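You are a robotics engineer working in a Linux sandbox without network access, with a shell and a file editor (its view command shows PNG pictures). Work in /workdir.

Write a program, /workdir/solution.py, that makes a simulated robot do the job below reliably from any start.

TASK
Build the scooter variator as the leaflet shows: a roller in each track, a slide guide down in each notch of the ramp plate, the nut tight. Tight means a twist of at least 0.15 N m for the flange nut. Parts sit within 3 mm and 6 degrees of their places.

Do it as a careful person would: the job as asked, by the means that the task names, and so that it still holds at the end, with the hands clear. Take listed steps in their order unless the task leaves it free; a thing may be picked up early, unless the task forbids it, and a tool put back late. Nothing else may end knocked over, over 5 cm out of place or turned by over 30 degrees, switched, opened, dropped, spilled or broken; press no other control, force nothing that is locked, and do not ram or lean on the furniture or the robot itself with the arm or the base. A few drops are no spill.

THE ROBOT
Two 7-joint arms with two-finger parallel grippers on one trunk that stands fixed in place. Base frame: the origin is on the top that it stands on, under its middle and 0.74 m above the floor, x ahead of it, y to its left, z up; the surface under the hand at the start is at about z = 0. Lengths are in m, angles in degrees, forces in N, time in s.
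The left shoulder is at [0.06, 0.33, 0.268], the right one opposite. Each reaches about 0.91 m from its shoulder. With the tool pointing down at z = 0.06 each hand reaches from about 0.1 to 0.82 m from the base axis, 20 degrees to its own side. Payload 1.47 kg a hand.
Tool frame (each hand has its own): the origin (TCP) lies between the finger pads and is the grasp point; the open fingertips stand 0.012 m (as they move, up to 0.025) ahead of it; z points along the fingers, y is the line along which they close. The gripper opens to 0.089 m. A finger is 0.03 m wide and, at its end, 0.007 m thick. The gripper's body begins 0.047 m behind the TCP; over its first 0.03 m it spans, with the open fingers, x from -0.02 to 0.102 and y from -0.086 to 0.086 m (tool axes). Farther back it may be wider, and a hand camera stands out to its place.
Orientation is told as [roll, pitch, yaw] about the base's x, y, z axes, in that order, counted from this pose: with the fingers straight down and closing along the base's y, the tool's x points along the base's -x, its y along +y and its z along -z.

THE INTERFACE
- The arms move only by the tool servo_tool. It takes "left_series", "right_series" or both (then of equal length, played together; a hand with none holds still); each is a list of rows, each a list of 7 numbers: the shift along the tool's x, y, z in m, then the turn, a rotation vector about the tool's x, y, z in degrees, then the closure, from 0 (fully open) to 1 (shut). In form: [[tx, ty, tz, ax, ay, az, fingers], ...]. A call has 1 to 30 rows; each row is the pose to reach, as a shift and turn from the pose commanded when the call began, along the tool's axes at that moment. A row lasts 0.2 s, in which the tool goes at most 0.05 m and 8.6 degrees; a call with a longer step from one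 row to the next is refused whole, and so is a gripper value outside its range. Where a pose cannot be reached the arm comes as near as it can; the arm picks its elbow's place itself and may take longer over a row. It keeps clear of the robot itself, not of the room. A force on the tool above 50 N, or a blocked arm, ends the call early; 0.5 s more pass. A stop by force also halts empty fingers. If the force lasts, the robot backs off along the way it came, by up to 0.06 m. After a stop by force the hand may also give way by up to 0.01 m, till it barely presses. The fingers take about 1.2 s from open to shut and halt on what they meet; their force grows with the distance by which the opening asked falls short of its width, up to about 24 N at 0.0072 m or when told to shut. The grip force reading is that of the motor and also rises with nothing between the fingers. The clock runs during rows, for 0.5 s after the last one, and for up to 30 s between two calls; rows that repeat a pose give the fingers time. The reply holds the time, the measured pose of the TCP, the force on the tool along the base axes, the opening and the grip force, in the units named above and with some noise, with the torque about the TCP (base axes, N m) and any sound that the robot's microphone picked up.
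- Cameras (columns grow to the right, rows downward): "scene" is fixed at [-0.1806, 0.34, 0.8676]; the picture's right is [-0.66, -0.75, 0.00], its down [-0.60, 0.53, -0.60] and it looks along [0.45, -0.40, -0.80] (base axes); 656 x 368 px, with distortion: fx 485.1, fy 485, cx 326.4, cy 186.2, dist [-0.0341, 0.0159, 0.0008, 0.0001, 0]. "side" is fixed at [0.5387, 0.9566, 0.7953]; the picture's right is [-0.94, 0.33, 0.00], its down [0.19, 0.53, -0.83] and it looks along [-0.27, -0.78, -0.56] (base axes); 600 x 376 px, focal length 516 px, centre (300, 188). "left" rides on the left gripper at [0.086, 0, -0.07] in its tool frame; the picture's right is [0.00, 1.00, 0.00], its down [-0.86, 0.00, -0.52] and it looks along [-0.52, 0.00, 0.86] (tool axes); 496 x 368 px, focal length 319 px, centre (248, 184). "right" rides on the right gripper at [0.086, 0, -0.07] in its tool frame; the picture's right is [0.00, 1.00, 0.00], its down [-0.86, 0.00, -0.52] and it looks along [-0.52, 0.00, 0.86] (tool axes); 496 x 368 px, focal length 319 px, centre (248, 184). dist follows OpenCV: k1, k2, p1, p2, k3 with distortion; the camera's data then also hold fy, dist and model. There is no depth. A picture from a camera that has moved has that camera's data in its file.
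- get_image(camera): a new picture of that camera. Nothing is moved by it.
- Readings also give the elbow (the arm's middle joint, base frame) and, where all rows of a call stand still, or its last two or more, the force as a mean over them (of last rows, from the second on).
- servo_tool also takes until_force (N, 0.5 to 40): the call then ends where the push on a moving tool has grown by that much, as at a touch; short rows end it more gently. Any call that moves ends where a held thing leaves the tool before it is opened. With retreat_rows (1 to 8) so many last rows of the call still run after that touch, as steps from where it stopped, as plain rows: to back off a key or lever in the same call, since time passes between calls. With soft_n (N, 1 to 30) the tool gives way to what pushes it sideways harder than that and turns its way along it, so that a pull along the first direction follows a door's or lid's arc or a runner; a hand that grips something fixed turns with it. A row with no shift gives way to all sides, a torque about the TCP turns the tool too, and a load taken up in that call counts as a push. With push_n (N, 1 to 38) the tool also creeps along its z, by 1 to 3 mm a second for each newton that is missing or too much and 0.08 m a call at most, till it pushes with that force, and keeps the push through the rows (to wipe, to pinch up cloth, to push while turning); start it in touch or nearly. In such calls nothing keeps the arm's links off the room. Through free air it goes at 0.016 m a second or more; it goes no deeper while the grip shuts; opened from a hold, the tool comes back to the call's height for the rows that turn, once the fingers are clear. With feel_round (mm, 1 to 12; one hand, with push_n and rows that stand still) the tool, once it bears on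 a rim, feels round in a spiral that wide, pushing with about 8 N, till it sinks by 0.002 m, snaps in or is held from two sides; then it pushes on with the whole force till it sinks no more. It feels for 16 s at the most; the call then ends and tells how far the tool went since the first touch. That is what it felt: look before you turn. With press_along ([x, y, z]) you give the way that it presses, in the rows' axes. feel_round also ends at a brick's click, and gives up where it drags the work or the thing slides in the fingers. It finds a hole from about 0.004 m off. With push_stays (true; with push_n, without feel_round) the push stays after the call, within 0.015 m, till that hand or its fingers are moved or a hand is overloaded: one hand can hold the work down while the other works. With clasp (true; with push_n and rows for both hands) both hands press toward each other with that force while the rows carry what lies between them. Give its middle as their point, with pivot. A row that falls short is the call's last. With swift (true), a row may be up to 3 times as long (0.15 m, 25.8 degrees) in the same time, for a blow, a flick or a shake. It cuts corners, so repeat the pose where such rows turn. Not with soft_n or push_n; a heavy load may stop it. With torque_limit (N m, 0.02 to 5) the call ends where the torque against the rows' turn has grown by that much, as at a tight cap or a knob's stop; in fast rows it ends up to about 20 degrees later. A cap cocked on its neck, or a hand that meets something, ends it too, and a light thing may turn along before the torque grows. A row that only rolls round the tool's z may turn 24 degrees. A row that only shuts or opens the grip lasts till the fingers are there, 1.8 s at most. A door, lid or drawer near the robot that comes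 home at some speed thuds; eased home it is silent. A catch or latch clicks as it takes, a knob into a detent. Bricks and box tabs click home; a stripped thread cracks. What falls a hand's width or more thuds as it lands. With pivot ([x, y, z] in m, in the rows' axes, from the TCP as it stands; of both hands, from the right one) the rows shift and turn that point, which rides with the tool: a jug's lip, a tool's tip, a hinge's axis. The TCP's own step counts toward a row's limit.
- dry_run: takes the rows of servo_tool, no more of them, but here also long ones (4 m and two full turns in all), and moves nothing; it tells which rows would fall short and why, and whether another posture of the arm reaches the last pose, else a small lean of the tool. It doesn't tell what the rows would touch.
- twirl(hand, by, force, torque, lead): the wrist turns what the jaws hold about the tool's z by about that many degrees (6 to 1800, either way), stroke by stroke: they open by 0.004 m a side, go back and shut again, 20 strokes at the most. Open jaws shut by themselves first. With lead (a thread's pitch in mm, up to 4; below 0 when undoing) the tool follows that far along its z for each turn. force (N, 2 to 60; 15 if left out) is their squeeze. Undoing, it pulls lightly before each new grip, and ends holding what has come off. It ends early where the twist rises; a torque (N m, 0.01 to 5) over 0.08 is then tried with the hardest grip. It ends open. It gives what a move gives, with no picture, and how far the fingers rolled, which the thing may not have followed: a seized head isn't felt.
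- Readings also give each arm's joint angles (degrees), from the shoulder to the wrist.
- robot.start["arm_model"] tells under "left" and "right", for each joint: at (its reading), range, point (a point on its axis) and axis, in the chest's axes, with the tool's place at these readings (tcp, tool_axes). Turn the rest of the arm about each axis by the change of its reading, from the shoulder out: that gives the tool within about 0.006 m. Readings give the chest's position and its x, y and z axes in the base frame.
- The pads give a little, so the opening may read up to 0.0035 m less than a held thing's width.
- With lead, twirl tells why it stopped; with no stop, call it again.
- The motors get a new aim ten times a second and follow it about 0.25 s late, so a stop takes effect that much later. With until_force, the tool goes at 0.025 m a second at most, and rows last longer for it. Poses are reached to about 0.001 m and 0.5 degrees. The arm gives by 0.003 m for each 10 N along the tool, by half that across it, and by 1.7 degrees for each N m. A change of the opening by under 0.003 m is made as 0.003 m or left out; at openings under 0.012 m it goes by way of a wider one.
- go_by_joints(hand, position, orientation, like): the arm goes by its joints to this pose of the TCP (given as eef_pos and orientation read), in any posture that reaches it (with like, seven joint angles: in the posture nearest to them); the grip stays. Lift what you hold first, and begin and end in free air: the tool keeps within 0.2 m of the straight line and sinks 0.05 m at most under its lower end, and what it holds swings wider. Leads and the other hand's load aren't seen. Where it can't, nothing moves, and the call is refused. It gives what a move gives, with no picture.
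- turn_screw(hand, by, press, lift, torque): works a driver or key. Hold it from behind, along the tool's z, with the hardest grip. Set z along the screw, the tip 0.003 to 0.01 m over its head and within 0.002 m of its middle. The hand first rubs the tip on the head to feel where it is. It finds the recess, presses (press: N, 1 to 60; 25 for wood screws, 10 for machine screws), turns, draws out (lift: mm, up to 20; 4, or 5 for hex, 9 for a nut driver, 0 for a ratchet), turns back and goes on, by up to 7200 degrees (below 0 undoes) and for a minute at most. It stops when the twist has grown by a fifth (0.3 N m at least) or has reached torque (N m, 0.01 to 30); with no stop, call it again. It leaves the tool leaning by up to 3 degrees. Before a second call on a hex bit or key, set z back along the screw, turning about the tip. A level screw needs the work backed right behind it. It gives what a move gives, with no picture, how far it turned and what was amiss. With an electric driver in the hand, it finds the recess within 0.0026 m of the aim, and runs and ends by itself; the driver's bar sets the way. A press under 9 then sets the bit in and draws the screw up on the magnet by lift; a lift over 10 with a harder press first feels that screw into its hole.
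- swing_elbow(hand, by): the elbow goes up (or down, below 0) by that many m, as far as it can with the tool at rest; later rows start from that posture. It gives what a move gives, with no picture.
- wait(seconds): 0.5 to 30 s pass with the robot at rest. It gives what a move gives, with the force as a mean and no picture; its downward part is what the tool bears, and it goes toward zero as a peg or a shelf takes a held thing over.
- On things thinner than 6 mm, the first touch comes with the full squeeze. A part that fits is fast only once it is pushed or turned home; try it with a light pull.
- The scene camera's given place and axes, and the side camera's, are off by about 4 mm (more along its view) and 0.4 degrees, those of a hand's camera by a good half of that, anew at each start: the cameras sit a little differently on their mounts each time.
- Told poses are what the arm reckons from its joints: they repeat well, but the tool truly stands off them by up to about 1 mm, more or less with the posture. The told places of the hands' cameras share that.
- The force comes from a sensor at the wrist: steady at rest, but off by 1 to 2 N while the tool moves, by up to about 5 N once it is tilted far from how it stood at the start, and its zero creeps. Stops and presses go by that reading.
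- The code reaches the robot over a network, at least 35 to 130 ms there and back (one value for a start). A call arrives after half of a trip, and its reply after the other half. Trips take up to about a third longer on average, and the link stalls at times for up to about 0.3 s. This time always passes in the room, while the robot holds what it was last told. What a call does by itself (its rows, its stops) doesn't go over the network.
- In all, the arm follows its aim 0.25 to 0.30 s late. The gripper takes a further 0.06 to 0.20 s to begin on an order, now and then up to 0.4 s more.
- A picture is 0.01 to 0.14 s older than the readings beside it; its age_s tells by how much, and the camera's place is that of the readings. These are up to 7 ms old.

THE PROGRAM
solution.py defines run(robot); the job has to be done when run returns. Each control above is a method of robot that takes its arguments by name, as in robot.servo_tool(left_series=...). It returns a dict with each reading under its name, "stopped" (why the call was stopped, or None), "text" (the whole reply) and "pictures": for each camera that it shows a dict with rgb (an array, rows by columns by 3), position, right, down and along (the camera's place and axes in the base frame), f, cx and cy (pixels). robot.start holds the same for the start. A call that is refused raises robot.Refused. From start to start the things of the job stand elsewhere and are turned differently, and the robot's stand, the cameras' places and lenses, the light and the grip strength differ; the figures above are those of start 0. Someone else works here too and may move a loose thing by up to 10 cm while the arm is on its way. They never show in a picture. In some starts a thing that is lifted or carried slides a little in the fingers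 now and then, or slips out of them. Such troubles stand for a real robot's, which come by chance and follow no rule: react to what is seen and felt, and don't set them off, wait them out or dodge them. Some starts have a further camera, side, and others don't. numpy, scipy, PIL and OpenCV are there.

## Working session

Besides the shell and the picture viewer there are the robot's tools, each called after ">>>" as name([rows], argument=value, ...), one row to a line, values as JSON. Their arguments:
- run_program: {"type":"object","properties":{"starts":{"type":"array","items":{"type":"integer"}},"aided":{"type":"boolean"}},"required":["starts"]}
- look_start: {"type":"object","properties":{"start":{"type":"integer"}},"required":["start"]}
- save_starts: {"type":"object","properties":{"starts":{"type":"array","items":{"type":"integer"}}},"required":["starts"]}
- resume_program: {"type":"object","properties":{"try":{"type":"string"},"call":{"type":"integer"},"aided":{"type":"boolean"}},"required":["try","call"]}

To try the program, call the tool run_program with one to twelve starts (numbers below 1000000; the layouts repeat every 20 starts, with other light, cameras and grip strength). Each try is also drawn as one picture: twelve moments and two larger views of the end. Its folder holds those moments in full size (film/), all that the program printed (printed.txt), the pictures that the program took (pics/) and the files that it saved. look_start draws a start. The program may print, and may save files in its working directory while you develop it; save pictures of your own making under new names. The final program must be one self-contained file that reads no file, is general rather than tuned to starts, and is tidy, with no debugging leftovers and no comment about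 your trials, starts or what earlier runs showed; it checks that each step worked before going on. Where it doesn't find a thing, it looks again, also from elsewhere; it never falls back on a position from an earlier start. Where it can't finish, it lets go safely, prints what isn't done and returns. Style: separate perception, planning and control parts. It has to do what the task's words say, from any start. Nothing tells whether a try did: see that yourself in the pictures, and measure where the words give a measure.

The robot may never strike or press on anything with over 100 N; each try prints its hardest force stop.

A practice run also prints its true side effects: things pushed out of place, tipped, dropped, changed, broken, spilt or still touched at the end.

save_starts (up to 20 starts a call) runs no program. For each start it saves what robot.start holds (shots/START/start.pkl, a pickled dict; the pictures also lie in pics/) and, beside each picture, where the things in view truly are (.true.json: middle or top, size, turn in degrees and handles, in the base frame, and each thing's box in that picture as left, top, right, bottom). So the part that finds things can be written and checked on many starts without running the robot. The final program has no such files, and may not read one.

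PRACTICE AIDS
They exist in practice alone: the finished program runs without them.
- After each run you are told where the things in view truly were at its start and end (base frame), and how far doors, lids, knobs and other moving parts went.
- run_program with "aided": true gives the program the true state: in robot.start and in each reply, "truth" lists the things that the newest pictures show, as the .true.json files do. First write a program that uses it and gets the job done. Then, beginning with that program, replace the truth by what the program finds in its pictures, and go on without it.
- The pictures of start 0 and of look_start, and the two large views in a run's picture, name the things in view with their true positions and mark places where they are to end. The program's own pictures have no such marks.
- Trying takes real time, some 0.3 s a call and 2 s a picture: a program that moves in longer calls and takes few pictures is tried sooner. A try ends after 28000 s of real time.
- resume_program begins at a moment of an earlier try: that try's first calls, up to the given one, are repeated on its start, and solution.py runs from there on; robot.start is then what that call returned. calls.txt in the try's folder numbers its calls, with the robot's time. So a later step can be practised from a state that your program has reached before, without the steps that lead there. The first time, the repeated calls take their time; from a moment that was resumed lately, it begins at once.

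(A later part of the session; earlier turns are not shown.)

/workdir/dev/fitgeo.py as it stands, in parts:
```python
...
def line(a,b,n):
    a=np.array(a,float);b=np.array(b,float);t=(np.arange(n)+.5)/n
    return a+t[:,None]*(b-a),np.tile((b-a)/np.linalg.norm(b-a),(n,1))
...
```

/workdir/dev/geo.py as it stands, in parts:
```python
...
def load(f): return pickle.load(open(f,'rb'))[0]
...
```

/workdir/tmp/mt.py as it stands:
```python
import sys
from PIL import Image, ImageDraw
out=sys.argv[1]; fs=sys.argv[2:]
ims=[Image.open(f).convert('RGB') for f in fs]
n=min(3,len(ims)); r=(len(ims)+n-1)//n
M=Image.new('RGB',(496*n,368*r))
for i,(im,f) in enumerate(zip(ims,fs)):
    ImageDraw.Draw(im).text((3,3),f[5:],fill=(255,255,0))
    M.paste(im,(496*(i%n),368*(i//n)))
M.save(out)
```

View /workdir/tmp/m.png

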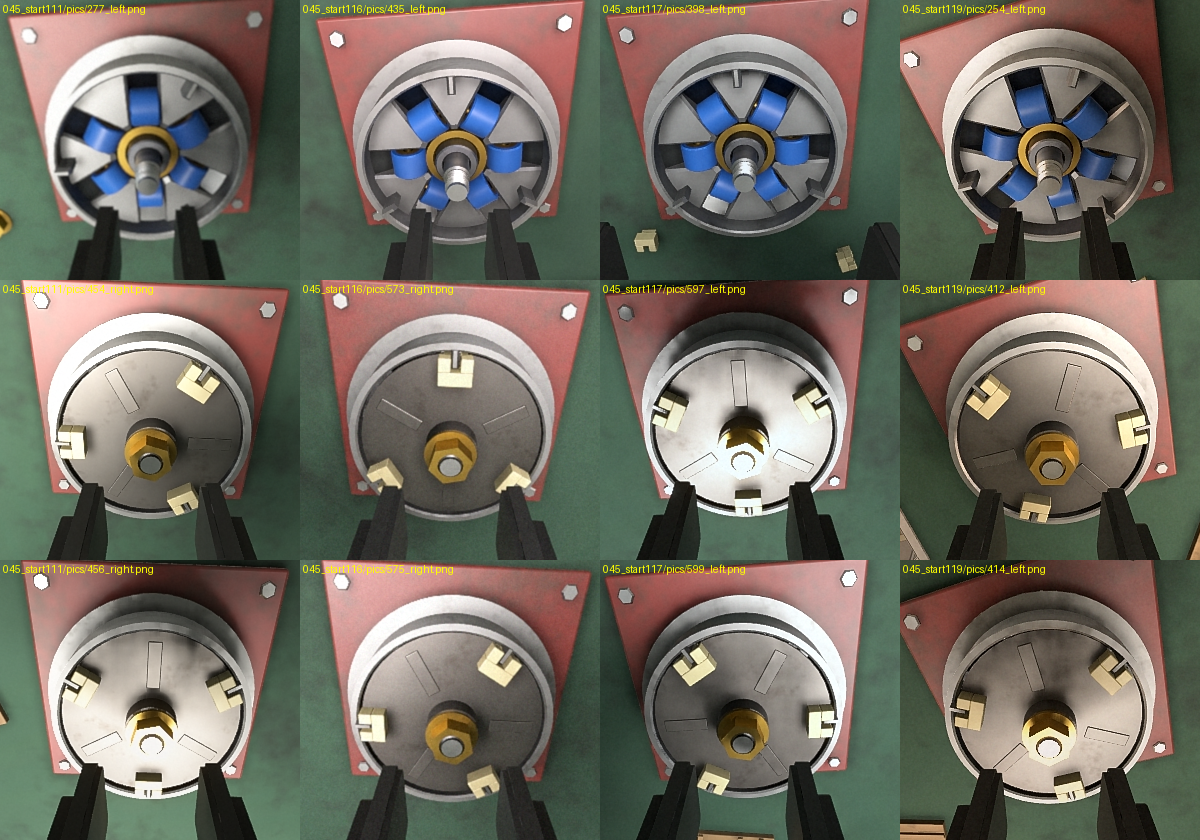

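View /workdir/runs/045_start119/film.png

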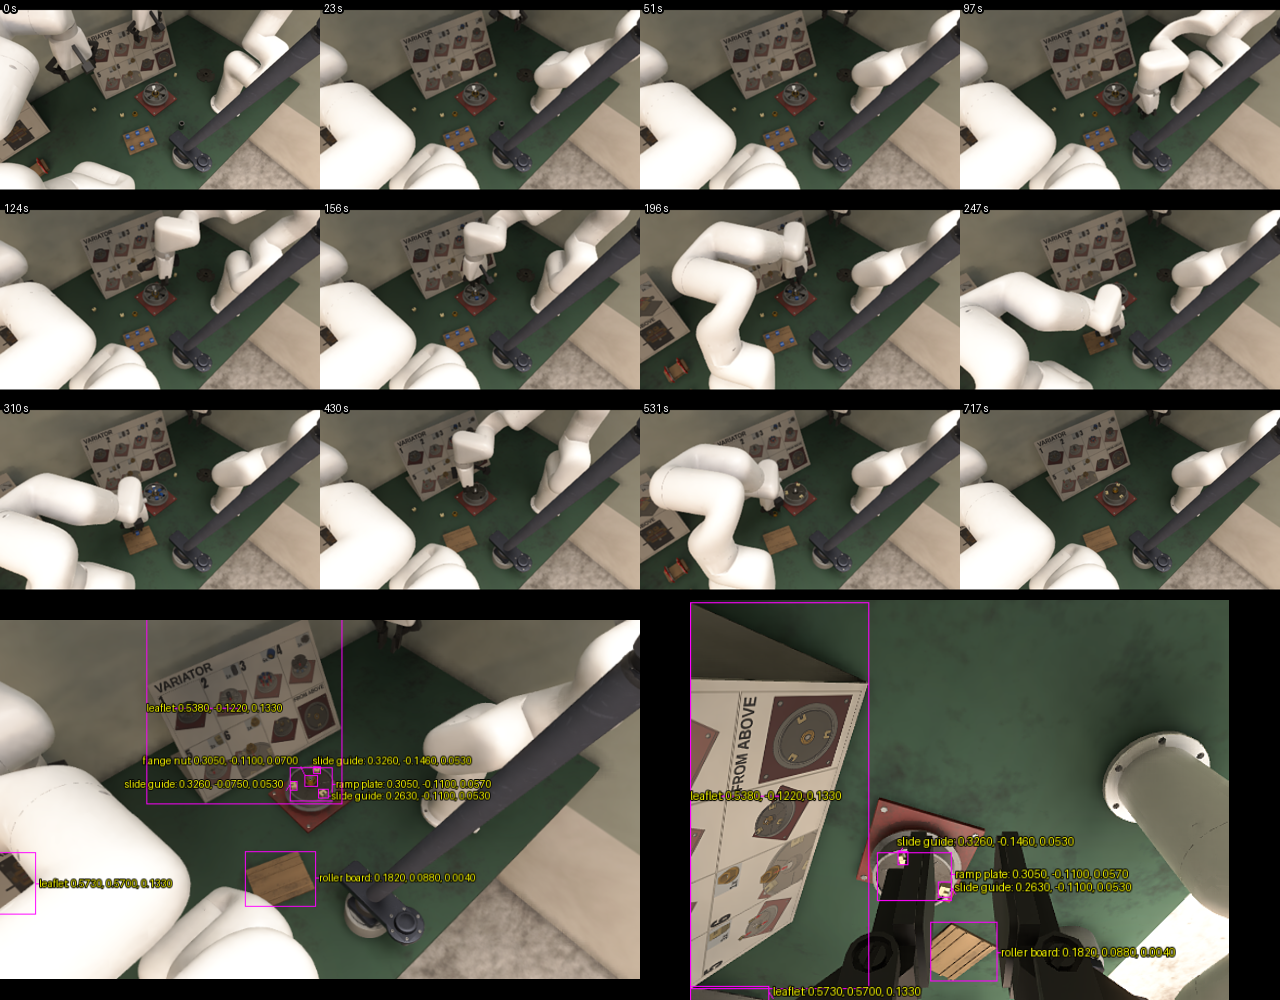

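```bash
cd /workdir && python3 - <<'E'
import os
from PIL import Image, ImageDraw
d='runs/045_start119/film'
fs=sorted(os.listdir(d))
print(Image.open(f'{d}/{fs[0]}').size)
M=Image.new('RGB',(4*390,3*330))
for i,f in enumerate(fs):
    im=Image.open(f'{d}/{f}').convert('RGB').crop((130,0,390,220)).resize((390,330))
    im=im.point(lambda v:min(255,v*1.6))
    D=ImageDraw.Draw(im); D.text((3,3),f,fill=(255,255,0))
    for x in (50,140,325): D.line((x,0,x,330),fill=(255,0,0))
    M.paste(im,(390*(i%4),330*(i//4)))
M.save('tmp/m.png')
E
cat dev/src/6_plan.py
```

```text
(640, 400)


# ======================================================================================
# Planning
# ======================================================================================

class Chain:
    """Kinematics of one arm, from the model that the robot tells at the start."""

    def __init__(self, start, hand):
        model, chest = start["arm_model"][hand], np.array(start["chest axes"])
        self.at = np.array(model["at"])
        self.low, self.high = np.array(model["range"]).T
        self.points = np.array(model["point"] + [model["tcp"]]) @ chest + start["chest position"]
        axes = np.array(model["axis"]) @ chest
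        self.axes = axes / np.linalg.norm(axes, axis=1, keepdims=True)
        self.tool = Rotation.from_matrix((np.array(model["tool_axes"]) @ chest).T).as_matrix()
        self.shoulder = self.points[0]
        self.side = np.sign(self.shoulder[1])
        self.home = Pose.tool(0.33, 0.36 * self.side, 0.32, -110 * self.side)  # out of the other arm's way

    def forward(self, joints):
        """For rows of joint angles: the seven joints' points and the TCP, the joints' axes, the tool's axes."""
        joints = np.atleast_2d(joints)
        R = np.tile(np.eye(3), (len(joints), 1, 1))
        points, axes = [np.tile(self.shoulder, (len(joints), 1))], []
        for j in range(7):
            axes.append(R @ self.axes[j])
            R = R @ Rotation.from_rotvec(np.outer(joints[:, j] - self.at[j], self.axes[j]), degrees=True).as_matrix()
            points.append(points[-1] + R @ (self.points[j + 1] - self.points[j]))
        return np.stack(points, 1), np.stack(axes, 1), R @ self.tool

    def pose(self, joints):
        points, _, R = self.forward(joints)
        return Pose(points[0, 7], R[0])

    def solve(self, pose, wrist=0.0):
        """Elbow-up joint angles for a tool pose with joint 5 at the angle wrist, or None."""
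        bearing = azimuth(pose.p - self.shoulder) * np.sign(self.axes[0, 2])
        joints = np.array([bearing, -10, 0, 140, wrist, -30 if wrist else 50, 0])
        free = [0, 1, 2, 3, 5, 6] if pose.R[2, 2] < -0.99 else list(range(7))
        for count in range(40):
            points, axes, R = (a[0] for a in self.forward(joints))
            error = np.r_[pose.p - points[7], 0.2 * Rotation.from_matrix(pose.R @ R.T).as_rotvec()]
            if np.abs(error).max() < 1e-4:
                return joints if self.allows(joints) else None
            if count == 0:
                joints[6] = np.degrees(error[3:] @ axes[6] / 0.2)
                continue
            slopes = np.c_[np.cross(axes, points[7] - points[:7]), 0.2 * axes][free]
            step = np.degrees(np.linalg.solve(slopes @ slopes.T + 1e-4 * np.eye(len(free)), slopes @ error))
            joints[free] += step / max(1, np.abs(step).max() / 15)
            joints[6] = wrap(joints[6])
        return None

    def allows(self, joints):
        return bool(np.all((joints > self.low + 3) & (joints < self.high - 3)))

    def cover(self, joints, balls):
        """Centres (rows, n, 3) and radii of balls that cover the links, then of these balls round the hand."""
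        points, _, R = self.forward(joints)
        shoulder, elbow, wrist, tcp = points[:, 0], points[:, 3], points[:, 4], points[:, 7]
        links = [shoulder + (elbow - shoulder) * t for t in (0.0, 0.35, 0.7)] + [elbow]
        links += [elbow + (wrist - elbow) * t for t in (0.3, 0.6, 1.0)]
        links += [tcp - R[:, :, 2] * z for z in (0.25, 0.18)]
        hand = tcp[:, None] + balls[:, :3] @ R.transpose(0, 2, 1)
        radii = np.r_[0.12, 0.09, 0.09, 0.11, 0.09, 0.09, 0.10, 0.055, 0.05, balls[:, 3]]
        return np.concatenate([np.stack(links, 1), hand], 1), radii


def hand_balls(width):
    """Balls (x, y, z, radius in the tool frame) that cover the hand at this opening, with a margin."""
    tip, y = finger_reach(width), width / 2
    half = [(x, y + 0.0035, tip - z, 0.005) for x in np.linspace(-0.0125, 0.0125, 5) for z in (0.005, 0.013, 0.024)]
    half += [(x, y + 0.008, tip - z, 0.007) for x in (-0.003, 0.003) for z in (0.015, 0.026)]
    half += [(0, y + 0.016, tip - 0.054, 0.024), (0, y + 0.034, tip - 0.078, 0.03), (0, 0.03, -0.105, 0.045)]
    half = np.array(half)
    rest = [(0.086, 0, -0.078, 0.034), (0.055, 0, -0.10, 0.025), (-0.04, 0, -0.135, 0.045), (0, 0, -0.15, 0.05)]
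    return np.vstack([half, half * [1, -1, 1, 1], rest])


TABLE = bounded([0, 0, 1, 0])


class Planner:
    """Finds postures and joint routes for one arm that keep clear of the room and of the other arm."""

    WRISTS = (0.0, 165.0, -165.0)  # the turned-over wrist reaches close to the arm's own foot

    def __init__(self, chain, obstacles, other_arm):
        """obstacles() lists what is in the room; other_arm is the centres and radii of balls that cover it."""
        self.chain, self.obstacles, self.other_arm = chain, obstacles, other_arm
        self.own_column = post(chain.shoulder, 0.058, 0.33)

    def clearance(self, joints, balls):
        """Least distance to anything, over rows of joint angles, with these balls round the hand."""
        centres, radii = self.chain.cover(joints, balls)
        others, other_radii = self.other_arm
        between = np.linalg.norm(centres[:, :, None] - others, axis=-1) - radii[:, None] - other_radii
        return min(gap(self.obstacles() + [TABLE], centres[:, 1:], radii[1:]),
                   gap([self.own_column], centres[:, -len(balls):], balls[:, 3]), float(between.min()))

    def posture(self, poses, balls):
        """(clearance, joint angles at each pose) in the best of the wrist postures that reach them all."""
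        best = (-np.inf, None)
        for wrist in self.WRISTS:
            joints = [self.chain.solve(poses[0], wrist)]
            joints += [self.chain.solve(pose, wrist) for pose in poses[1:] if joints[0] is not None]
            if all(q is not None for q in joints) and np.ptp([q[6] for q in joints]) < 90:
                joints = np.array(joints)
                between = np.vstack([joints] + [np.linspace(a, b, 5)[1:-1] for a, b in zip(joints, joints[1:])])
                best = max(best, (self.clearance(between, balls), joints), key=first)
                if wrist == 0:
                    break
        return best

    def routes(self, start, goal, balls):
        """Lists of joint angles to go through from start to goal: the clear ones, then one that barely is."""
        wanted = min(0.01, self.clearance(start, balls), self.clearance(goal, balls)) - 0.002
        tight = []
        for stops in self._ways(start, goal):
            path = [start] + stops + [goal]
            samples = np.vstack([np.linspace(a, b, 2 + int(np.max(np.abs(b - a) / [2, 2, 4, 2, 6, 4, 8])))
                                 for a, b in zip(path, path[1:])])
            clear = self.clearance(samples, balls)
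            if clear >= wanted:
                yield path[1:]
            elif clear > min(wanted, 0) - 0.005:
                tight.append((clear, path[1:]))
        yield from map(second, sorted(tight, key=first)[-1:])

    def _ways(self, start, goal):
        yield []
        ends = [(q, min(self.WRISTS, key=lambda wrist: abs(wrist - q[4]))) for q in (start, goal)]
        poses = [self.chain.pose(q) for q in (start, goal)]
        hubs = [[pose.p + UP * rise for pose in poses] for rise in (0.04, 0.1)]
        for z, radius, angle in itertools.product((0.17, 0.28), (0.29, 0.35), (45, 20, 65, 0)):
            hub = self.chain.shoulder * [1, 1, 0] + radius * heading(-self.chain.side * angle) + UP * z
            hubs.append([hub, hub])
        for points in hubs:
            stops = []
            for point, (end, wrist) in zip(points, ends):
                facing = azimuth(point - self.chain.shoulder) + (0 if wrist else 180)
                stops.append(self.chain.solve(Pose.tool(*point, facing), wrist))
                if stops[-1] is not None:
                    stops[-1][6] = end[6]
            if all(q is not None for q in stops):
                yield stops


CARRY_HEIGHT = 0.087  # of the underside of what is carried: over the shaft's end
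FINGER_PLAY = 0.006   # on each side of a part, as the fingers come down
PITCHES = (0, 20, -20, 35, -35, 55)  # by which a hand may lean to get at a part


@dataclass
class Grasp:
    arm: "Arm"
    tool: Pose
    joints: np.ndarray  # at the carrying height over it
    width: float
    play: float
    turning: float = None  # if the part is only to be laid down again: its turn about the closing line

    @property
    def to_build(self):
        return self.turning is None


@dataclass
class Seating:
    index: int          # of the seat
    pose: Pose          # of the part in it
    joints: np.ndarray  # at the carrying height over it


def carry_pose(tool, held, underside=CARRY_HEIGHT):
    """The tool pose straight above or below at which the held part's underside is at that height."""
    return tool.raised(underside - tool.outward(held.points)[:, 2].min())


def in_hand(tool, part):
    return Part(part.kind, tool.inverse() @ part.pose)


def load_balls(held):
    """Balls in the tool frame that cover a held part."""
    points = held.points[::len(held.points) // 30]
    return np.c_[points, np.full(len(points), 0.003)]


def strain(joints):
    """What speaks against a posture as such: a turned-over wrist, or its last joint near an end."""
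    return 2.5 * (abs(joints[4]) > 90) + (abs(joints[6]) > 165)


def is_awkward(joints):
    """Whether any of these postures has the elbow folded tight or the wrist turned over."""
    return bool((abs(joints[:, 3:5]) > [168, 100]).any())


def effort(arm, joints, clearance=1.0):
    """What speaks against going to a posture: its strain, the way there, little room."""
    return strain(joints) + np.abs(joints - arm.joints).max() / 180 + 400 * max(0.008 - clearance, 0)


def alike(a, b):
    return flat_distance(a.p, b.p) < 0.03 and abs(wrap(a.yaw - b.yaw)) < 25


def handicap(arm, tool, part, hiding):
    """What speaks against a tool pose by a part: a long reach, a hidden part, a setback there."""
    sight = np.linspace(part.pose.p, tool.outward(arm.eye), 30)
    hidden = gap(hiding, sight, 0.004) < 0 < gap(hiding, sight[0], 0)
    return 3 * (flat_distance(arm.chain.shoulder, tool.p) + hidden + arm.shuns(tool))


def plan_look(arms, part, hiding, yaws):
    """(arm, tool pose, joint angles) to look at the part from above, if possible from none of these yaws; or None."""
    options, z = [], max(part.points[:, 2].max() + 0.07, 0.115)
    for back, pitch in ((0.0, 0), (0.04, 0), (0.04, -25), (0.09, -25)):
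        for arm, yaw in itertools.product(arms, range(0, 360, 30)):
            tool = Pose.tool(*(part.pose.p - back * heading(yaw))[:2], z + back / 2, yaw, pitch)
            clear, joints = arm.planner.posture([tool], hand_balls(0.04))
            if clear > 0.002:
                repeats = sum(abs(wrap(yaw - other)) < 50 for other in yaws)
                cost = effort(arm, joints[0], clear) + handicap(arm, tool, part, hiding) + 2 * repeats + 30 * back
                options.append((cost, arm, tool, joints[0]))
        if options and min(options, key=first)[0] < 4:
            break
    return min(options, key=first)[1:] if options else None


def plan_seat(arm, held, seats):
    """The easiest way to bring the held part to one of the seats, which maps indices to poses; or None."""
    options, kind = [], held.kind
    balls = np.vstack([hand_balls(kind.width), load_balls(held)])
    for (index, seat), yaw in itertools.product(seats.items(), range(0, 360, kind.rests[0][1] or 30)):
        pose = Pose(seat.p, turn(yaw) @ seat.R)
        clear, joints = arm.planner.posture([carry_pose(pose @ held.pose.inverse(), held)], balls)
        if clear > 0:
            cost = effort(arm, joints[0]) + (kind is NUT) * abs(joints[0][6]) / 30
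            options.append((cost, Seating(index, pose, joints[0])))
    return min(options, key=first)[1] if options else None


def as_seated(tool, part):
    """The part in the tool frame, with the axes that it has in its seat."""
    along = part.pose.R[:, 2 if part.kind is ROLLER else 1]
    along, up = (-along if part.kind is ROLLER else along), part.up
    axes = np.array([np.cross(along, up), along, up]).T @ part.kind.rests[0][0]
    return in_hand(tool, Part(part.kind, Pose(part.pose.p, axes)))


def plan_grasp(arms, part, seats, hiding):
    """The easiest grasp from which the part can be put in its seat, or None."""
    kind, options = part.kind, []
    if part.lean > 30:
        return None
    for arm, closing, play in itertools.product(arms, kind.closings, (FINGER_PLAY, FINGER_PLAY / 2)):
        y, z = part.pose.R @ closing, -part.up
        tool = Pose(part.pose.p - z * (kind.grip + finger_reach(kind.width)), np.array([np.cross(y, z), y, z]).T)
        if play == FINGER_PLAY or len(options) < 2:
            above = carry_pose(tool, in_hand(tool, part))
            clear, joints = arm.planner.posture([above, tool], hand_balls(kind.width + 2 * play))
            if clear > -0.001:
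                grasp = Grasp(arm, tool, joints[0], kind.width, play)
                cost = effort(arm, joints[0], clear) + handicap(arm, tool.raised(0.03), part, hiding)
                options.append((cost + 2 * (play < FINGER_PLAY) - 8 * is_over(grasp), grasp))
    least, best = np.inf, None
    for cost, grasp in sorted(options, key=first):
        seating = cost < least and plan_seat(grasp.arm, as_seated(grasp.tool, part), seats[grasp.arm])
        if seating and cost + strain(seating.joints) < least:
            least, best = cost + strain(seating.joints), grasp
    return best


def fingertip_depth(axes, width):
    """How far the lower corner of the fingers reaches below the TCP."""
    return 0.015 * abs(axes[2, 0]) - finger_reach(width) * axes[2, 2]


def over(grasp, part, room):
    """The tool pose straight over the grasp with so much room between the fingertips and the part."""
    return grasp.tool.at_height(part.points[:, 2].max() + room + fingertip_depth(grasp.tool.R, grasp.width))


def is_over(grasp):
    """Whether the hand stands just over this grasp."""
    aim, tool = grasp.arm.aim, grasp.tool
    return flat_distance(tool.p, aim.p) < 0.008 and abs(wrap(tool.yaw - aim.yaw)) < 12 and aim.p[2] - tool.p[2] < 0.05


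def pinch(part, axes, turning, play, obstacles, margin):
    """(merit, tool pose, width) of the best place for pads with these axes on a part that is to be turned; or None."""
    points = (part.points - part.pose.p) @ axes
    x, z = np.mgrid[-0.02:0.021:0.002, -0.016:0.013:0.001].reshape(2, -1)  # where the fingers end
    inside = np.minimum(0.015 - abs(points[:, 0] - x[:, None]), z[:, None] - points[:, 2])
    hold, faces = 1.0, []
    for outward in (points[:, 1], -points[:, 1]):
        faces.append(np.where(inside > -0.001, outward, 0.0).max(1))
        touching = abs(outward - faces[-1][:, None]) < 0.0005
        hold = np.minimum(hold, (np.clip(inside / 0.004, 0, 1) * touching).sum(1) / (touching.sum(1) + 1))
    widths = faces[0] + faces[1]
    after = (axes @ turn(turning, "y"))[2]
    drop = (points @ after).min() - (x * after[0] + z * after[2] - 0.015 * abs(after[0]))
    merit = 10 * np.minimum(hold, 0.4) - 200 * np.maximum(drop, 0) - 30 * abs(x) - 100 * widths
    lowest = part.pose.p[2] + x * axes[2, 0] + z * axes[2, 2] - 0.015 * abs(axes[2, 0])
    good = np.flatnonzero((hold > 0.1) & (lowest > 0.002) & (widths > 0.008) & (widths < 0.07))
    tcps = part.pose.p + np.c_[x, faces[0] - widths / 2, z - finger_reach(np.minimum(widths, 0.07))] @ axes.T
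    balls = hand_balls(widths[good].max(initial=0.0) + 2 * play)
    room = distances(obstacles, tcps[good, None] + balls[:, :3] @ axes.T) - balls[:, 3]
    best = max(good[(room > margin).all(1)], key=merit.item, default=None)
    return None if best is None else (merit[best], Pose(tcps[best], axes), widths[best])


def ways_to_turn(part):
    """(yaw, pitch, turning) of hands that close on the part's faces, and can turn it toward standing right."""
    for closing in {GUIDE: ALL_ROUND[::6], NUT: ALL_ROUND[2::4]}.get(part.kind, ALL_ROUND[::2]) + [UP, -UP]:
        y = part.pose.R @ closing
        if abs(y[2]) < 0.3:
            ups = [part.pose.R @ up for up in part.kind.ups if abs(up @ closing) < 0.1]
            least = min((azimuth([up[2], np.cross(up, UP) @ y]) for up in ups), key=abs, default=0.0)
            upside_down = abs(least) > 150
            needed = [least, -least] if upside_down else [least] * (abs(least) > 30)
            limits = [180 - NUT_LEAN] if upside_down and part.kind is NUT else [90, 78]
            for turning in {round(np.clip(angle, -most, most)) for angle in needed for most in limits}:
                yield azimuth(y) - 90, 0.12 * abs(turning) - turning / 2, turning
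            yield from itertools.product([azimuth(y) - 90], PITCHES, [0])


def plan_turn(arms, part, obstacles):
    """A grasp to turn the part toward the way it's built in, or at least to move it to more room; or None."""
    nearby = [obstacle for obstacle in obstacles if gap([obstacle], part.pose.p, 0) < 0.12] + [TABLE]
    roomy = itertools.product(ways_to_turn(part), (FINGER_PLAY, FINGER_PLAY / 2))
    cramped = itertools.product(itertools.product(range(0, 360, 15), PITCHES, [0]), [FINGER_PLAY / 3])
    for ways, margin in ((roomy, 0.0), (cramped, -0.0016)):
        options = []
        for (yaw, pitch, turning), play in ways:
            found = pinch(part, Pose.tool(0, 0, 0, yaw, pitch).R, turning, play, nearby, margin)
            if found:
                merit, tool, width = found
                merit += abs(turning) / 12 + 300 * play - abs(pitch) / 40
                merit -= 3 * sum(arm.shuns(tool) for arm in arms)
                options.append((merit, tool, width, play, turning))
        for _, tool, width, play, turning in sorted(options, key=first, reverse=True):
            poses = [carry_pose(tool, in_hand(tool, part)), tool]
            for arm in sorted(arms, key=lambda arm: abs(flat_distance(arm.chain.shoulder, tool.p) - 0.4)):
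                clear, joints = arm.planner.posture(poses, hand_balls(width + 2 * play))
                if clear < margin - 0.001 or turning and is_awkward(joints):
                    continue
                if any(arm.planner.routes(arm.joints, joints[0], arm.hand_balls())):
                    return Grasp(arm, tool, joints[0], width, play, turning)
    return None


def set_downs(arm, held, axes, spots):
    """(tool pose, joint angles above it) of ways to lay the held part on the spots, with the tool leaning like axes."""
    balls = hand_balls(arm.width + 0.01)
    for spot in spots[:40]:
        options = []
        for yaw in range(0, 360, 30):
            R = turn(yaw) @ axes
            tool = carry_pose(Pose(spot - R @ held.pose.p, R), held, 0.0005)
            tool = tool.at_height(max(tool.p[2], fingertip_depth(R, arm.width) + 0.001))
            clear, joints = arm.planner.posture([carry_pose(tool, held), tool], balls)
            if clear > -0.0005 and not is_awkward(joints):
                options.append((effort(arm, joints[0]), tool, joints[0]))
        yield from (option[1:] for option in sorted(options, key=first))


def plan_set_down(arm, held, axes, spots):
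    """The easiest of these ways after which the part stands right or can be turned on; else any, or None."""
    def leads_on(tool):
        laid = Part(held.kind, tool @ held.pose)
        if laid.lean < 30:
            return True
        grasp = plan_turn([arm, arm.partner], laid, arm.planner.obstacles())
        return grasp is not None and grasp.turning != 0

    plans = list(itertools.islice(set_downs(arm, held, axes, spots), 24))
    return next((plan for plan in plans if leads_on(plan[0])), plans[0] if plans else None)
```

View /workdir/tmp/m.png

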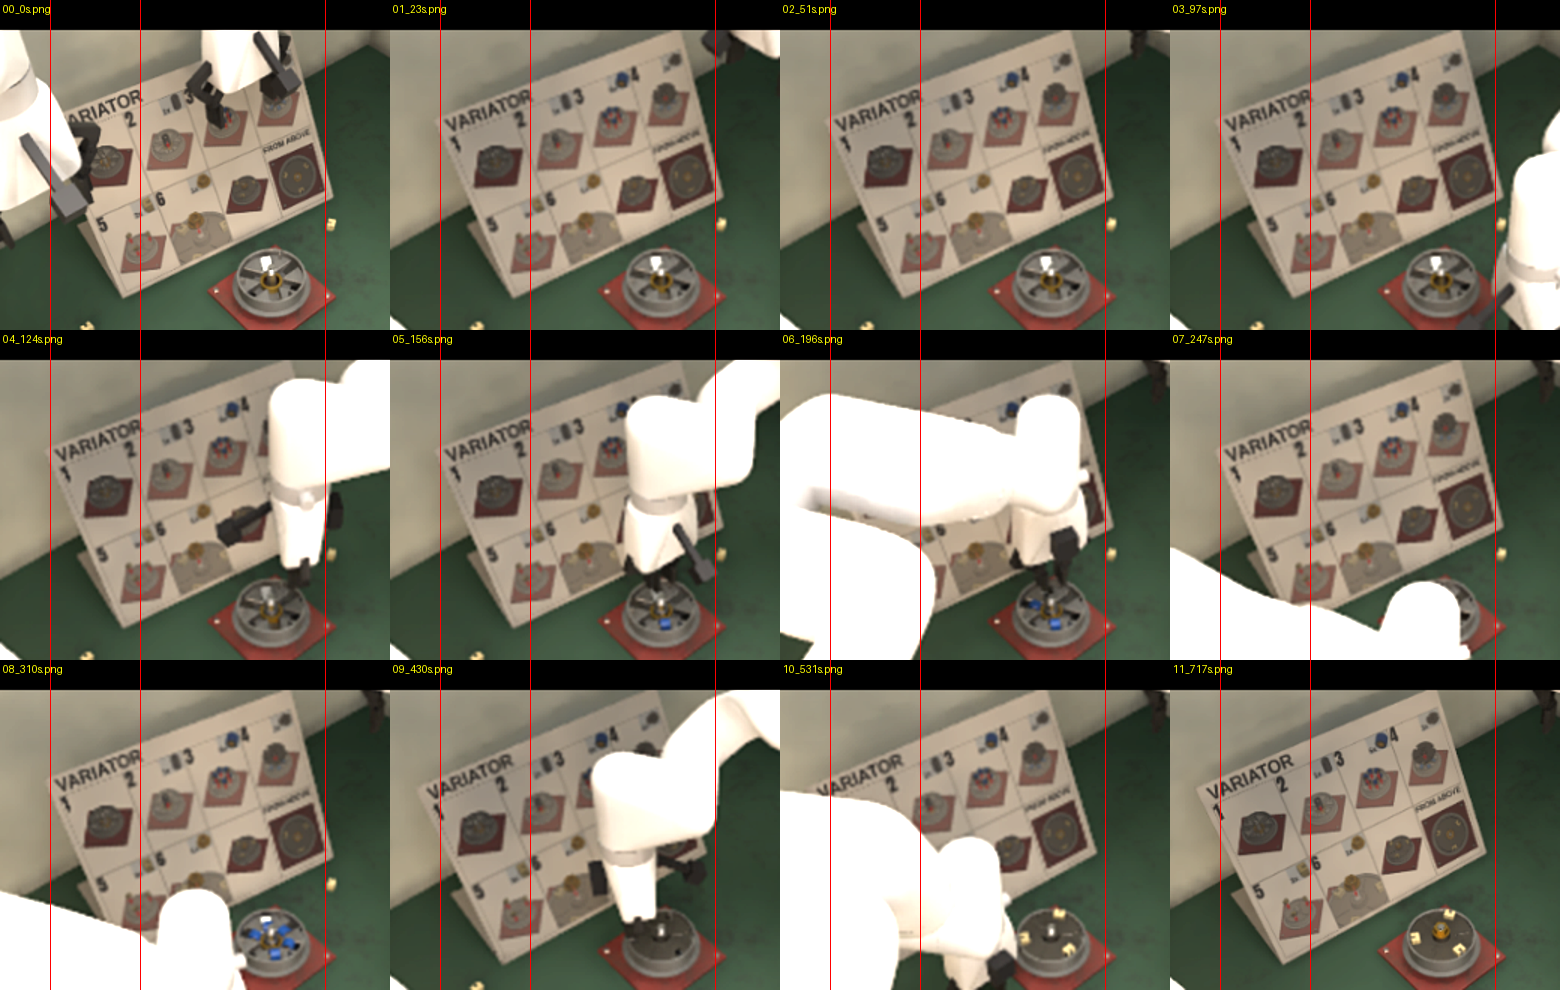

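```bash
cd /workdir && awk '$2>305 && $2<435 {printf "%s:%s:%s ", $1,$2,$4}' runs/045_start119/calls.txt; echo; ls runs/045_start119/pics | grep png | awk -F_ '$1>230 && $1<330' | tr '\n' ' '; python3 - <<'E'
import json,os
d='runs/045_start119/pics'
for f in sorted(os.listdir(d)):
    if f.endswith('json') and 245<int(f[:3])<320:
        j=json.load(open(f'{d}/{f}')); print(f,{k:j[k] for k in j if k in('position','along')})
E
cat dev/src/5_bench.py
```

```text
193:305.1:get_image 194:307.2:go_by_joints 195:310.2:servo_tool 196:310.3:get_image 197:311.9:servo_tool 198:313.3:servo_tool 199:314.8:servo_tool 200:314.9:get_image 201:316.6:servo_tool 202:318.1:servo_tool 203:320.4:go_by_joints 204:321.4:servo_tool 205:321.5:get_image 206:322.8:servo_tool 207:323.9:servo_tool 208:324.9:servo_tool 209:328.4:servo_tool 210:330.0:servo_tool 211:331.5:servo_tool 212:334.4:go_by_joints 213:334.5:get_image 214:337.2:go_by_joints 215:337.4:get_image 216:340.1:go_by_joints 217:340.2:get_image 218:342.9:go_by_joints 219:343.0:get_image 220:347.8:go_by_joints 221:349.4:go_by_joints 222:350.7:servo_tool 223:350.8:get_image 224:354.2:go_by_joints 225:355.4:go_by_joints 226:356.6:go_by_joints 227:357.8:go_by_joints 228:359.0:go_by_joints 229:360.3:go_by_joints 230:361.5:go_by_joints 231:362.7:go_by_joints 232:363.9:go_by_joints 233:367.1:servo_tool 234:367.2:get_image 235:370.9:servo_tool 236:372.4:servo_tool 237:373.6:servo_tool 238:373.8:get_image 239:375.7:servo_tool 240:377.1:servo_tool 241:378.4:go_by_joints 242:379.6:go_by_joints 243:380.8:go_by_joints 244:382.1:go_by_joints 245:383.3:go_by_joints 246:384.7:go_by_joints 247:385.9:go_by_joints 248:387.1:go_by_joints 249:388.3:go_by_joints 250:389.6:go_by_joints 251:390.5:go_by_joints 252:391.6:servo_tool 253:391.7:get_image 254:393.3:servo_tool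 255:394.3:servo_tool 256:398.4:servo_tool 257:398.5:get_image 258:400.4:servo_tool 259:401.6:servo_tool 260:403.0:go_by_joints 261:403.2:get_image 262:406.0:go_by_joints 263:406.1:get_image 264:408.1:go_by_joints 265:409.2:servo_tool 266:409.3:get_image 267:412.9:go_by_joints 268:416.1:servo_tool 269:416.3:get_image 270:419.4:servo_tool 271:420.8:servo_tool 272:422.0:servo_tool 273:422.2:get_image 274:423.9:servo_tool 275:425.4:servo_tool 276:427.7:go_by_joints 277:429.6:servo_tool 278:429.7:get_image 279:431.0:servo_tool 280:433.7:servo_tool 
234_left.png 239_left.png 248_left.png 250_left.png 252_left.png 254_left.png 259_right.png 271_right.png 275_right.png 291_right.png 295_right.png 299_right.png 301_right.png 305_right.png 308_right.png 312_right.png 317_right.png 324_right.png 326_right.png 248_left.json {'position': [0.2208, -0.0884, 0.2049], 'along': [0.498, -0.1397, -0.8558]}
250_left.json {'position': [0.2828, -0.1944, 0.2047], 'along': [0.1383, 0.5002, -0.8549]}
252_left.json {'position': [0.3891, -0.1328, 0.2051], 'along': [-0.5008, 0.1403, -0.8541]}
254_left.json {'position': [0.3272, -0.0263, 0.2048], 'along': [-0.1396, -0.5001, -0.8546]}
259_right.json {'position': [0.2853, -0.4849, 0.1841], 'along': [-0.2618, 0.4475, -0.8551]}
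271_right.json {'position': [0.3274, -0.3908, 0.1278], 'along': [-0.5055, -0.1166, -0.8549]}
275_right.json {'position': [0.3276, -0.3906, 0.0992], 'along': [-0.5065, -0.1146, -0.8546]}
291_right.json {'position': [0.3481, -0.1861, 0.1863], 'along': [-0.2621, 0.4467, -0.8554]}
295_right.json {'position': [0.3453, -0.1747, 0.1595], 'along': [-0.219, 0.3419, -0.9139]}
299_right.json {'position': [0.2994, -0.1972, 0.2039], 'along': [0.0298, 0.5177, -0.855]}
301_right.json {'position': [0.3918, -0.1155, 0.2043], 'along': [-0.5187, 0.0289, -0.8544]}
305_right.json {'position': [0.3872, -0.3598, 0.1843], 'along': [-0.2602, 0.4454, -0.8567]}
308_right.json {'position': [0.2727, -0.3322, 0.1317], 'along': [0.4265, 0.2861, -0.8581]}
312_right.json {'position': [0.2734, -0.3337, 0.1053], 'along': [0.424, 0.2896, -0.8581]}
317_right.json {'position': [0.2819, -0.1487, 0.1749], 'along': [0.2577, 0.4432, -0.8586]}


def find_pulley(views):
    """The pulley's pose, by its red base; which side of the base is which stays open."""
    above = Overhead(views, (0.1, 0.65), (-0.5, 0.5))
    red = cv2.blur(np.minimum(3 * above.share("red", 0.008), 1), (74, 74))
    x, y = above.points(np.array([np.unravel_index(red.argmax(), red.shape)]))[0]
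    pose = max((sweep(views, BASE, Pose.level(x, y, 0, yaw), 0.012) for yaw in range(-45, 45, 3)), key=second)[0]
    return max((refine(views, PULLEY, pose @ Pose.level(0, 0, 0, yaw), ON_TABLE)[:2] for yaw in (0, 90)), key=second)


def face_ribs(views, pulley):
    """Of the pulley's pose and the one turned half round, that whose ribs show in the views."""
    poses = [pulley @ Pose.level(0, 0, 0, yaw) for yaw in (0, 180)]
    return max(poses, key=lambda pose: refine(views, RIB_SET, pose, freedoms([0.0002 * UP]), (1,))[1])


class Bench:
    """What is known of the table: the pulley, the loose parts, the built-in ones and what is in the way."""

    MAST = [post(np.zeros(2), 0.055, 0.08), block(rectangle(-0.09, 0.075, -0.027, 0.028), 0.108),
            block(rectangle(-0.2, 0.015, -0.02, 0.02), 1.0)]

    UNSEEN_WALLS = [bounded([0, side, 0, -0.51]) for side in (1, -1)]  # to keep within till the real ones are seen

    PULLEY_PARTS = [(rectangle(-0.074, 0.074, -0.074, 0.074), 0.010), (ring(0.063, 16), 0.031),
                    (ring(0.052, 16), 0.044), (ring(0.007, 8), 0.077),
                    *((rim, 0.056) for rim in repeated(rectangle(0.0505, 0.054, -0.0095, 0.0095), range(0, 360, 20))),
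                    *((rib, 0.059) for rib in repeated(rectangle(0.043, 0.051, -0.0013, 0.0013), RIBS))]

    def __init__(self, feet):
        self.feet = feet
        self.fixed, self.board, self.pulley = self.MAST + self.UNSEEN_WALLS, None, None
        self.loose, self.built = [], {}  # parts; poses in the pulley's frame by (kind, index of the seat)
        self.doubted = []                # parts that close looks have not borne out
        self.unfinished = None           # a part on the shaft that is still to be turned

    def obstacles(self):
        found = self.fixed + [post(foot, 0.07, 0.025) for foot in self.feet]
        found += [b for part in self.loose for b in part.blocks()]
        if self.board is not None:
            found.append(block(self.board, 0.010))
        if self.pulley:
            found += [block(placed(outline, self.pulley), top) for outline, top in self.PULLEY_PARTS]
            found += [b for (kind, _), pose in self.built.items() for b in Part(kind, self.pulley @ pose).blocks()]
        return found

    def assembly(self, pulley):
        """The pulley and what is built into it, as shapes with poses."""
        return [(PULLEY, pulley)] + [(kind.shape, pulley @ pose) for (kind, _), pose in self.built.items()]

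    def open_seats(self, kind):
        return [i for i in range(len(kind.seats)) if (kind, i) not in self.built]

    def next_kind(self):
        return next((kind for kind in KINDS if self.open_seats(kind)), None)

    def in_pulley(self, point):
        return flat_distance(point, self.pulley.p) < 0.056 and point[2] > 0.035

    def floor(self, kind, point):
        """Height of what a part at this point rests on."""
        if self.in_pulley(point) and kind is PLATE:
            return 0.059 if point[2] > 0.061 else 0.050  # on the ribs, or down between them
        if self.in_pulley(point):
            return 0.053 if (PLATE, 0) in self.built else 0.044
        if self.board is not None and gap([block(self.board, 1.0)], point * [1, 1, 0], 0.0) < 0:
            return 0.006 if kind is ROLLER else 0.009
        return 0.008 * (np.abs(self.pulley.inward(point)[:2]).max() < 0.074)

    def map_walls(self, views):
        """Notes the walls and the leaflets.  Returns the map from above, and where it shows the bare table."""
        above = Overhead(views, (0.0, 0.9), (-0.8, 0.8), 0.004)
        bare = largest(ndimage.binary_opening(above.share("table", 0.0) > 0.2, np.ones((3, 3))))
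        self.fixed = self.MAST + self._walls(above, bare)
        return above, bare

    def map_table(self, views):
        """Notes the walls, the board, the loose parts and whatever else stands about."""
        views = [view.behind(self.assembly(self.pulley)) for view in views]
        above, bare = self.map_walls(views)
        wood = (above.share("wood", 0.009) > 0.3) & (above.room(self.fixed) > 0)
        wood = largest(ndimage.binary_opening(wood, np.ones((2, 2))))
        self.board = None
        if wood.sum() * above.step ** 2 > 0.004:
            self.board = hull(cv2.boxPoints(cv2.minAreaRect(above.points(np.argwhere(wood)).astype(np.float32))))
        self.loose, closer = [], Overhead(views, (-0.02, 0.76), (-0.7, 0.7))
        for kind in (PLATE, ROLLER, NUT, SLEEVE, GUIDE):
            if self.open_seats(kind):
                self.loose += self._search_table(closer, kind)[:len(self.open_seats(kind))]
        labels, count = ndimage.label(~bare & (above.room(self.obstacles()) > 0.02) & (above.xs > 0.15)[:, None])
        for cells in (np.argwhere(labels == i + 1) for i in range(count)):
            if len(cells) * above.step ** 2 > 0.001:
                self.fixed.append(block(hull(above.points(cells)), 0.08))

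    def _search_table(self, above, kind):
        """Parts of this kind on the table that aren't known yet, the likeliest first."""
        found, wanted = [], len(self.open_seats(kind))
        taken = [post(self.pulley.p, 0.053, 1.0)] + [post(foot, 0.065, 1.0) for foot in self.feet]
        taken += [b for part in self.loose for b in part.blocks()]
        patches = [patch for radius, z in kind.patches for patch in above.patches(kind.colour, radius, z)]
        for strength, point in sorted(patches, key=first, reverse=True):
            if len(found) >= wanted + (4 if sum(part.score > 0.4 for part, _ in found) >= wanted else 20):
                break
            if gap(taken, point * [1, 1, 0], 0.002) > 0 and gap(self.fixed, point, 0.002) > 0:
                floor = self.floor(kind, point * [1, 1, 0])
                part = locate(above.views, kind, point, floor, 0.005, 30)
                part.pose = part.pose.at_height(floor + kind.underside(part.pose.R))
                doubts = sum(other.kind is kind and flat_distance(other.pose.p, point) < 0.02 for other in self.doubted)
                found.append((part, strength * part.score / (1 + doubts)))
                taken.append(post(point, 0.8 * kind.shape.radius + 0.004, 1.0))
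        return [part for part, merit in sorted(found, key=second, reverse=True) if merit > 0.04]

    def check_seats(self, views, pulley, kind, indices=None):
        """Notes which seats of this kind are filled, by close views.  Returns whether all that were checked are."""
        indices = indices or range(len(kind.seats))
        for index in indices:
            self.built.pop((kind, index), None)
            if is_seated([view.behind(self.assembly(pulley)) for view in views], kind, pulley @ kind.seats[index]):
                self.built[kind, index] = kind.seats[index]
        return all((kind, index) in self.built for index in indices)

    def search_pulley(self, views, pulley, kind):
        """Notes a part of this kind that is unfinished on the shaft, or lies astray in the pulley."""
        seen = [view.behind(self.assembly(pulley)) for view in views]
        self.unfinished = on_shaft(seen, kind, pulley @ kind.seats[0]) if kind in (PLATE, NUT) else None
        on_table = sum(part.kind is kind and part.score > 0.4 for part in self.loose)
        if self.unfinished or on_table >= len(self.open_seats(kind)):
            return
        floor = self.floor(kind, pulley.p + 0.07 * UP)
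        seated = [(shape, pose) for shape, pose in self.assembly(pulley) if shape is kind.shape]
        if kind is SLEEVE:
            points = [pulley.p + 0.028 * heading(angle) + 0.05 * UP for angle in range(0, 360, 30)]
        else:
            above = Overhead([view.behind(seated) for view in views], *(pulley.p[:2, None] + [-0.1, 0.1]), 0.001)
            patches = [patch for size, z in kind.patches for patch in above.patches(kind.colour, size, floor + z / 2)]
            points = [point for _, point in sorted(patches, key=first, reverse=True) if self.in_pulley(point)][:4]
        parts = [identify(seen, kind, point, floor) for point in points]
        strays = [part for part in parts if all(np.linalg.norm(part.pose.p - pose.p) > 0.008 for _, pose in seated)]
        self.loose += [part for part in sorted(strays, key=by_score)[-1:] if part.score > 0.3]

    def free_spots(self, near):
        """Places on the bare table with room round them; first those that are near, and not close to an arm's foot."""
        spots = np.array(list(itertools.product(np.arange(0.2, 0.5, 0.025), np.arange(-0.4, 0.41, 0.025), [0.0])))
        room = np.minimum(distances(self.obstacles(), spots), 0.09)
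        cramped = np.maximum(-distances([post(foot, 0.31, 1.0) for foot in self.feet], spots), 0)
        order = np.argsort(np.linalg.norm(spots - near, axis=1) + 6 * (cramped - room))
        return spots[order[room[order] > 0.055]]

    def _walls(self, above, bare):
        """The walls round the table, and the leaflets, which lean back from where the bare top ends."""
        xs, ys = above.xs[bare.sum(1) > 10], above.ys[bare.sum(0) > 10]
        found = [bounded([-1, 0, 0, -xs[-1]]), bounded([0, 1, 0, ys[0]]), bounded([0, -1, 0, -ys[-1]])]
        fronts = ndimage.grey_closing(np.where(bare, above.xs[:, None], 0).max(0), 13)
        for y in np.arange(ys[0] + 0.02, ys[-1] - 0.02, 0.02):
            front = np.median(fronts[abs(above.ys - y) < 0.027])
            if front < xs[-1] - 0.03:
                nx, _, nz = turn(-(LEAFLET_SLOPE if abs(y - self.pulley.p[1]) < 0.41 else STEEPEST_SLOPE), "y") @ UP
                found.append(bounded([[nx, 0, nz, nx * front], [0, 0, 1, LEAFLET_TOP],
                                      [0, 1, 0, y + 0.025], [0, -1, 0, 0.025 - y]]))
        return found
```

```bash
cd /workdir && R=runs/045_start119/pics; python3 tmp/mt.py tmp/m.png $R/250_left.png $R/291_right.png $R/299_right.png $R/305_right.png $R/308_right.png $R/312_right.png $R/317_right.png $R/324_right.png $R/326_right.png; cat dev/src/7_arm.py; grep -n "LEAFLET\|STEEPEST" dev/src/*.py
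```

```text
# ======================================================================================
# Control
# ======================================================================================

FULL_OPENING = 0.089


class Setback(Exception):
    """A step did not work out, and may be tried again."""


class Arm:
    """One arm with its gripper and its camera."""

    def __init__(self, robot, hand, obstacles):
        self.robot, self.hand, self.reading = robot, hand, robot.start
        self.chain, other = (Chain(robot.start, name) for name in (hand, "left" if hand == "right" else "right"))
        parked = other.cover(other.solve(other.home), hand_balls(FULL_OPENING))
        self.planner = Planner(self.chain, obstacles, parked)
        self.partner, self.mount = None, Pose.level(0, 0, 0)
        self.held = None  # the part between the fingers, with its pose in the tool frame
        self.aim, self.opening = self.pose, FULL_OPENING
        self.errand, self.shunned = self.pose, []  # where it was last sent, and where that led to a setback
        self.eye = self.pose.inward(np.array(robot.start["pictures"][hand]["position"]))

    def read(self, name):
        return np.array(self.reading[f"{self.hand}_{name}"], float)

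    @property
    def pose(self):
        return Pose(self.read("eef_pos"), turn(self.read("orientation"), "xyz") @ DOWN)

    @property
    def joints(self):
        return self.read("joint angles")

    @property
    def width(self):
        return float(self.read("gripper_width"))

    def hand_balls(self):
        return np.vstack([hand_balls(self.width), load_balls(self.held)]) if self.held else hand_balls(self.width)

    def shun_errand(self):
        if not alike(self.errand, self.chain.home):
            self.shunned.append(self.errand)

    def shuns(self, pose):
        """How many setbacks it has had at this tool pose."""
        return sum(alike(pose, other) for other in self.shunned)

    def check_hold(self):
        if self.width < 0.005:
            raise Setback(f"the {self.held.kind.name} slipped out of the fingers")

    def look(self, blocks=()):
        picture = self.robot.get_image(camera=self.hand)["pictures"][self.hand]
        return View(picture, self.mount, [(finger_shape(self.width), self.pose), *blocks])

    def travel(self, pose, joints=None):
        """Goes through free air to the pose, by the joints, so that the elbow stays up."""
        partner = self.partner.chain.cover(self.partner.joints, self.partner.hand_balls())
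        planner = Planner(self.chain, self.planner.obstacles, partner)
        if joints is None:
            clear, found = planner.posture([pose], self.hand_balls())
            if clear < -0.005:
                raise Setback(f"the {self.hand} hand has no room at {pose.p.round(2)}")
            joints = found[0]
        for tried in range(5):
            routes = planner.routes(self.joints, joints, self.hand_balls())
            route = next(itertools.islice(routes, tried, None), None)
            if route and all(self._leg(stop, pose if stop is route[-1] else None) for stop in route):
                return
        raise Setback(f"the {self.hand} arm has no free way to {pose.p.round(2)}")

    def _leg(self, joints, pose):
        """One leg of a route; the wrist turns over in short steps."""
        turning = abs(joints[4] - self.joints[4])
        steps = np.linspace(self.joints, joints, 2 + int(turning // 20) * (turning > 60))[1:-1]
        return all(self._go(step) for step in steps) and self._go(joints, pose)

    def _go(self, joints, pose=None, splits=3):
        """Goes to these joint angles, by halves if the robot refuses.  Returns whether it got there."""
        pose = pose or self.chain.pose(joints)
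        try:
            self.reading = self.robot.go_by_joints(
                hand=self.hand, position=pose.p.tolist(), like=joints.tolist(),
                orientation=Rotation.from_matrix(pose.R @ DOWN).as_euler("xyz", degrees=True).tolist())
        except self.robot.Refused:
            halfway = (self.joints + joints) / 2
            return splits > 0 and self._go(halfway, None, splits - 1) and self._go(joints, pose, splits - 1)
        self.aim = self.pose if self.reading["stopped"] else pose
        if self.reading["stopped"]:
            raise Setback(self.reading["stopped"])
        return True

    def _servo(self, steps, **options):
        """Plays rows of (shift, turn) with the fingers as they are set.  Returns why it was stopped, or None."""
        closure = np.clip(1 - self.opening / FULL_OPENING, 0, 1)
        rows = np.c_[steps, np.full(len(steps), closure)].tolist()
        self.reading = self.robot.servo_tool(**{f"{self.hand}_series": rows}, **options)
        return self.reading["stopped"]

    def move(self, pose, step=0.03, until_force=None):
        """Goes straight to the pose, by so much a row.  Returns why it didn't get there, or None."""
        shift = self.aim.inward(pose.p)
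        twist = Rotation.from_matrix(self.aim.R.T @ pose.R).as_rotvec(degrees=True)
        count = int(np.clip(np.ceil(max(np.linalg.norm(shift) / step, np.linalg.norm(twist) / 8)), 1, 29))
        steps = np.outer([*range(1, count + 1), count], np.r_[shift, twist] / count)
        stop = self._servo(steps, **({"until_force": until_force} if until_force else {}))
        if stop:
            done = np.clip(self.aim.inward(self.pose.p) @ shift / max(shift @ shift, 1e-12), 0, 1)
            pose = self.aim @ Pose(shift * done, Rotation.from_rotvec(twist * done, degrees=True).as_matrix())
        astray = np.linalg.norm(pose.p - self.pose.p) > 0.005
        self.aim = self.pose if astray else pose
        return stop or ("the arm falls short" if astray else None)

    def true_up(self, pose):
        """Makes up for what the hand lags sideways behind this pose."""
        for _ in range(2):
            lag = (pose.p - self.pose.p) * [1, 1, 0]
            if np.linalg.norm(lag) > 0.0003:
                self.move(Pose(self.aim.p + lag, self.aim.R))

    def feel_round(self, millimetres):
        """Presses down and feels round in a spiral so wide, till what the hand holds sinks in."""
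        stop = self._servo(np.zeros((2, 6)), push_n=8, feel_round=millimetres)
        self.aim = Pose(self.pose.p - (0.0 if stop else 0.003) * UP, self.aim.R)

    def fingers(self, opening):
        """Sets the opening; 0 grips."""
        if opening != self.opening:
            self.opening = opening
            self._servo(np.zeros((1, 6)))

    def twirl(self, by, torque, lead):
        """Turns what is between the fingers along its thread.  Returns why it stopped early, or None."""
        self.reading = self.robot.twirl(hand=self.hand, by=by, force=15, torque=torque, lead=lead)
        self.aim, self.opening = self.pose, self.width
        return self.reading["stopped"]

    def rise(self, z=0.115):
        if self.aim.p[2] < z - 0.002:
            self.move(self.aim.at_height(z))

    def release(self, wider=0.006):
        self.fingers(min(self.width + wider, FULL_OPENING))
        self.held = None
        self.rise(0.135)

    def let_go(self):
        """Lowers what the hand still holds onto whatever is below it."""
        if self.held:
            self.move(carry_pose(self.aim, self.held, 0.0), until_force=4)
            self.release()

    def park(self):
        if np.linalg.norm(self.aim.p - self.chain.home.p) > 0.01:
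            self.errand = self.chain.home
            self.rise()
            self.travel(self.chain.home)

    def bring(self, pose, joints=None):
        """Takes the other arm out of the way, then this one to the pose."""
        self.errand = pose
        self.partner.park()
        self.rise()
        self.travel(pose, joints)
dev/src/2_models.py:5:LEAFLET_SLOPE, STEEPEST_SLOPE, LEAFLET_TOP = 54.0, 75.0, 0.28  # the steepest is taken for leaflets of other jobs
dev/src/5_bench.py:158:                nx, _, nz = turn(-(LEAFLET_SLOPE if abs(y - self.pulley.p[1]) < 0.41 else STEEPEST_SLOPE), "y") @ UP
dev/src/5_bench.py:159:                found.append(bounded([[nx, 0, nz, nx * front], [0, 0, 1, LEAFLET_TOP],
```

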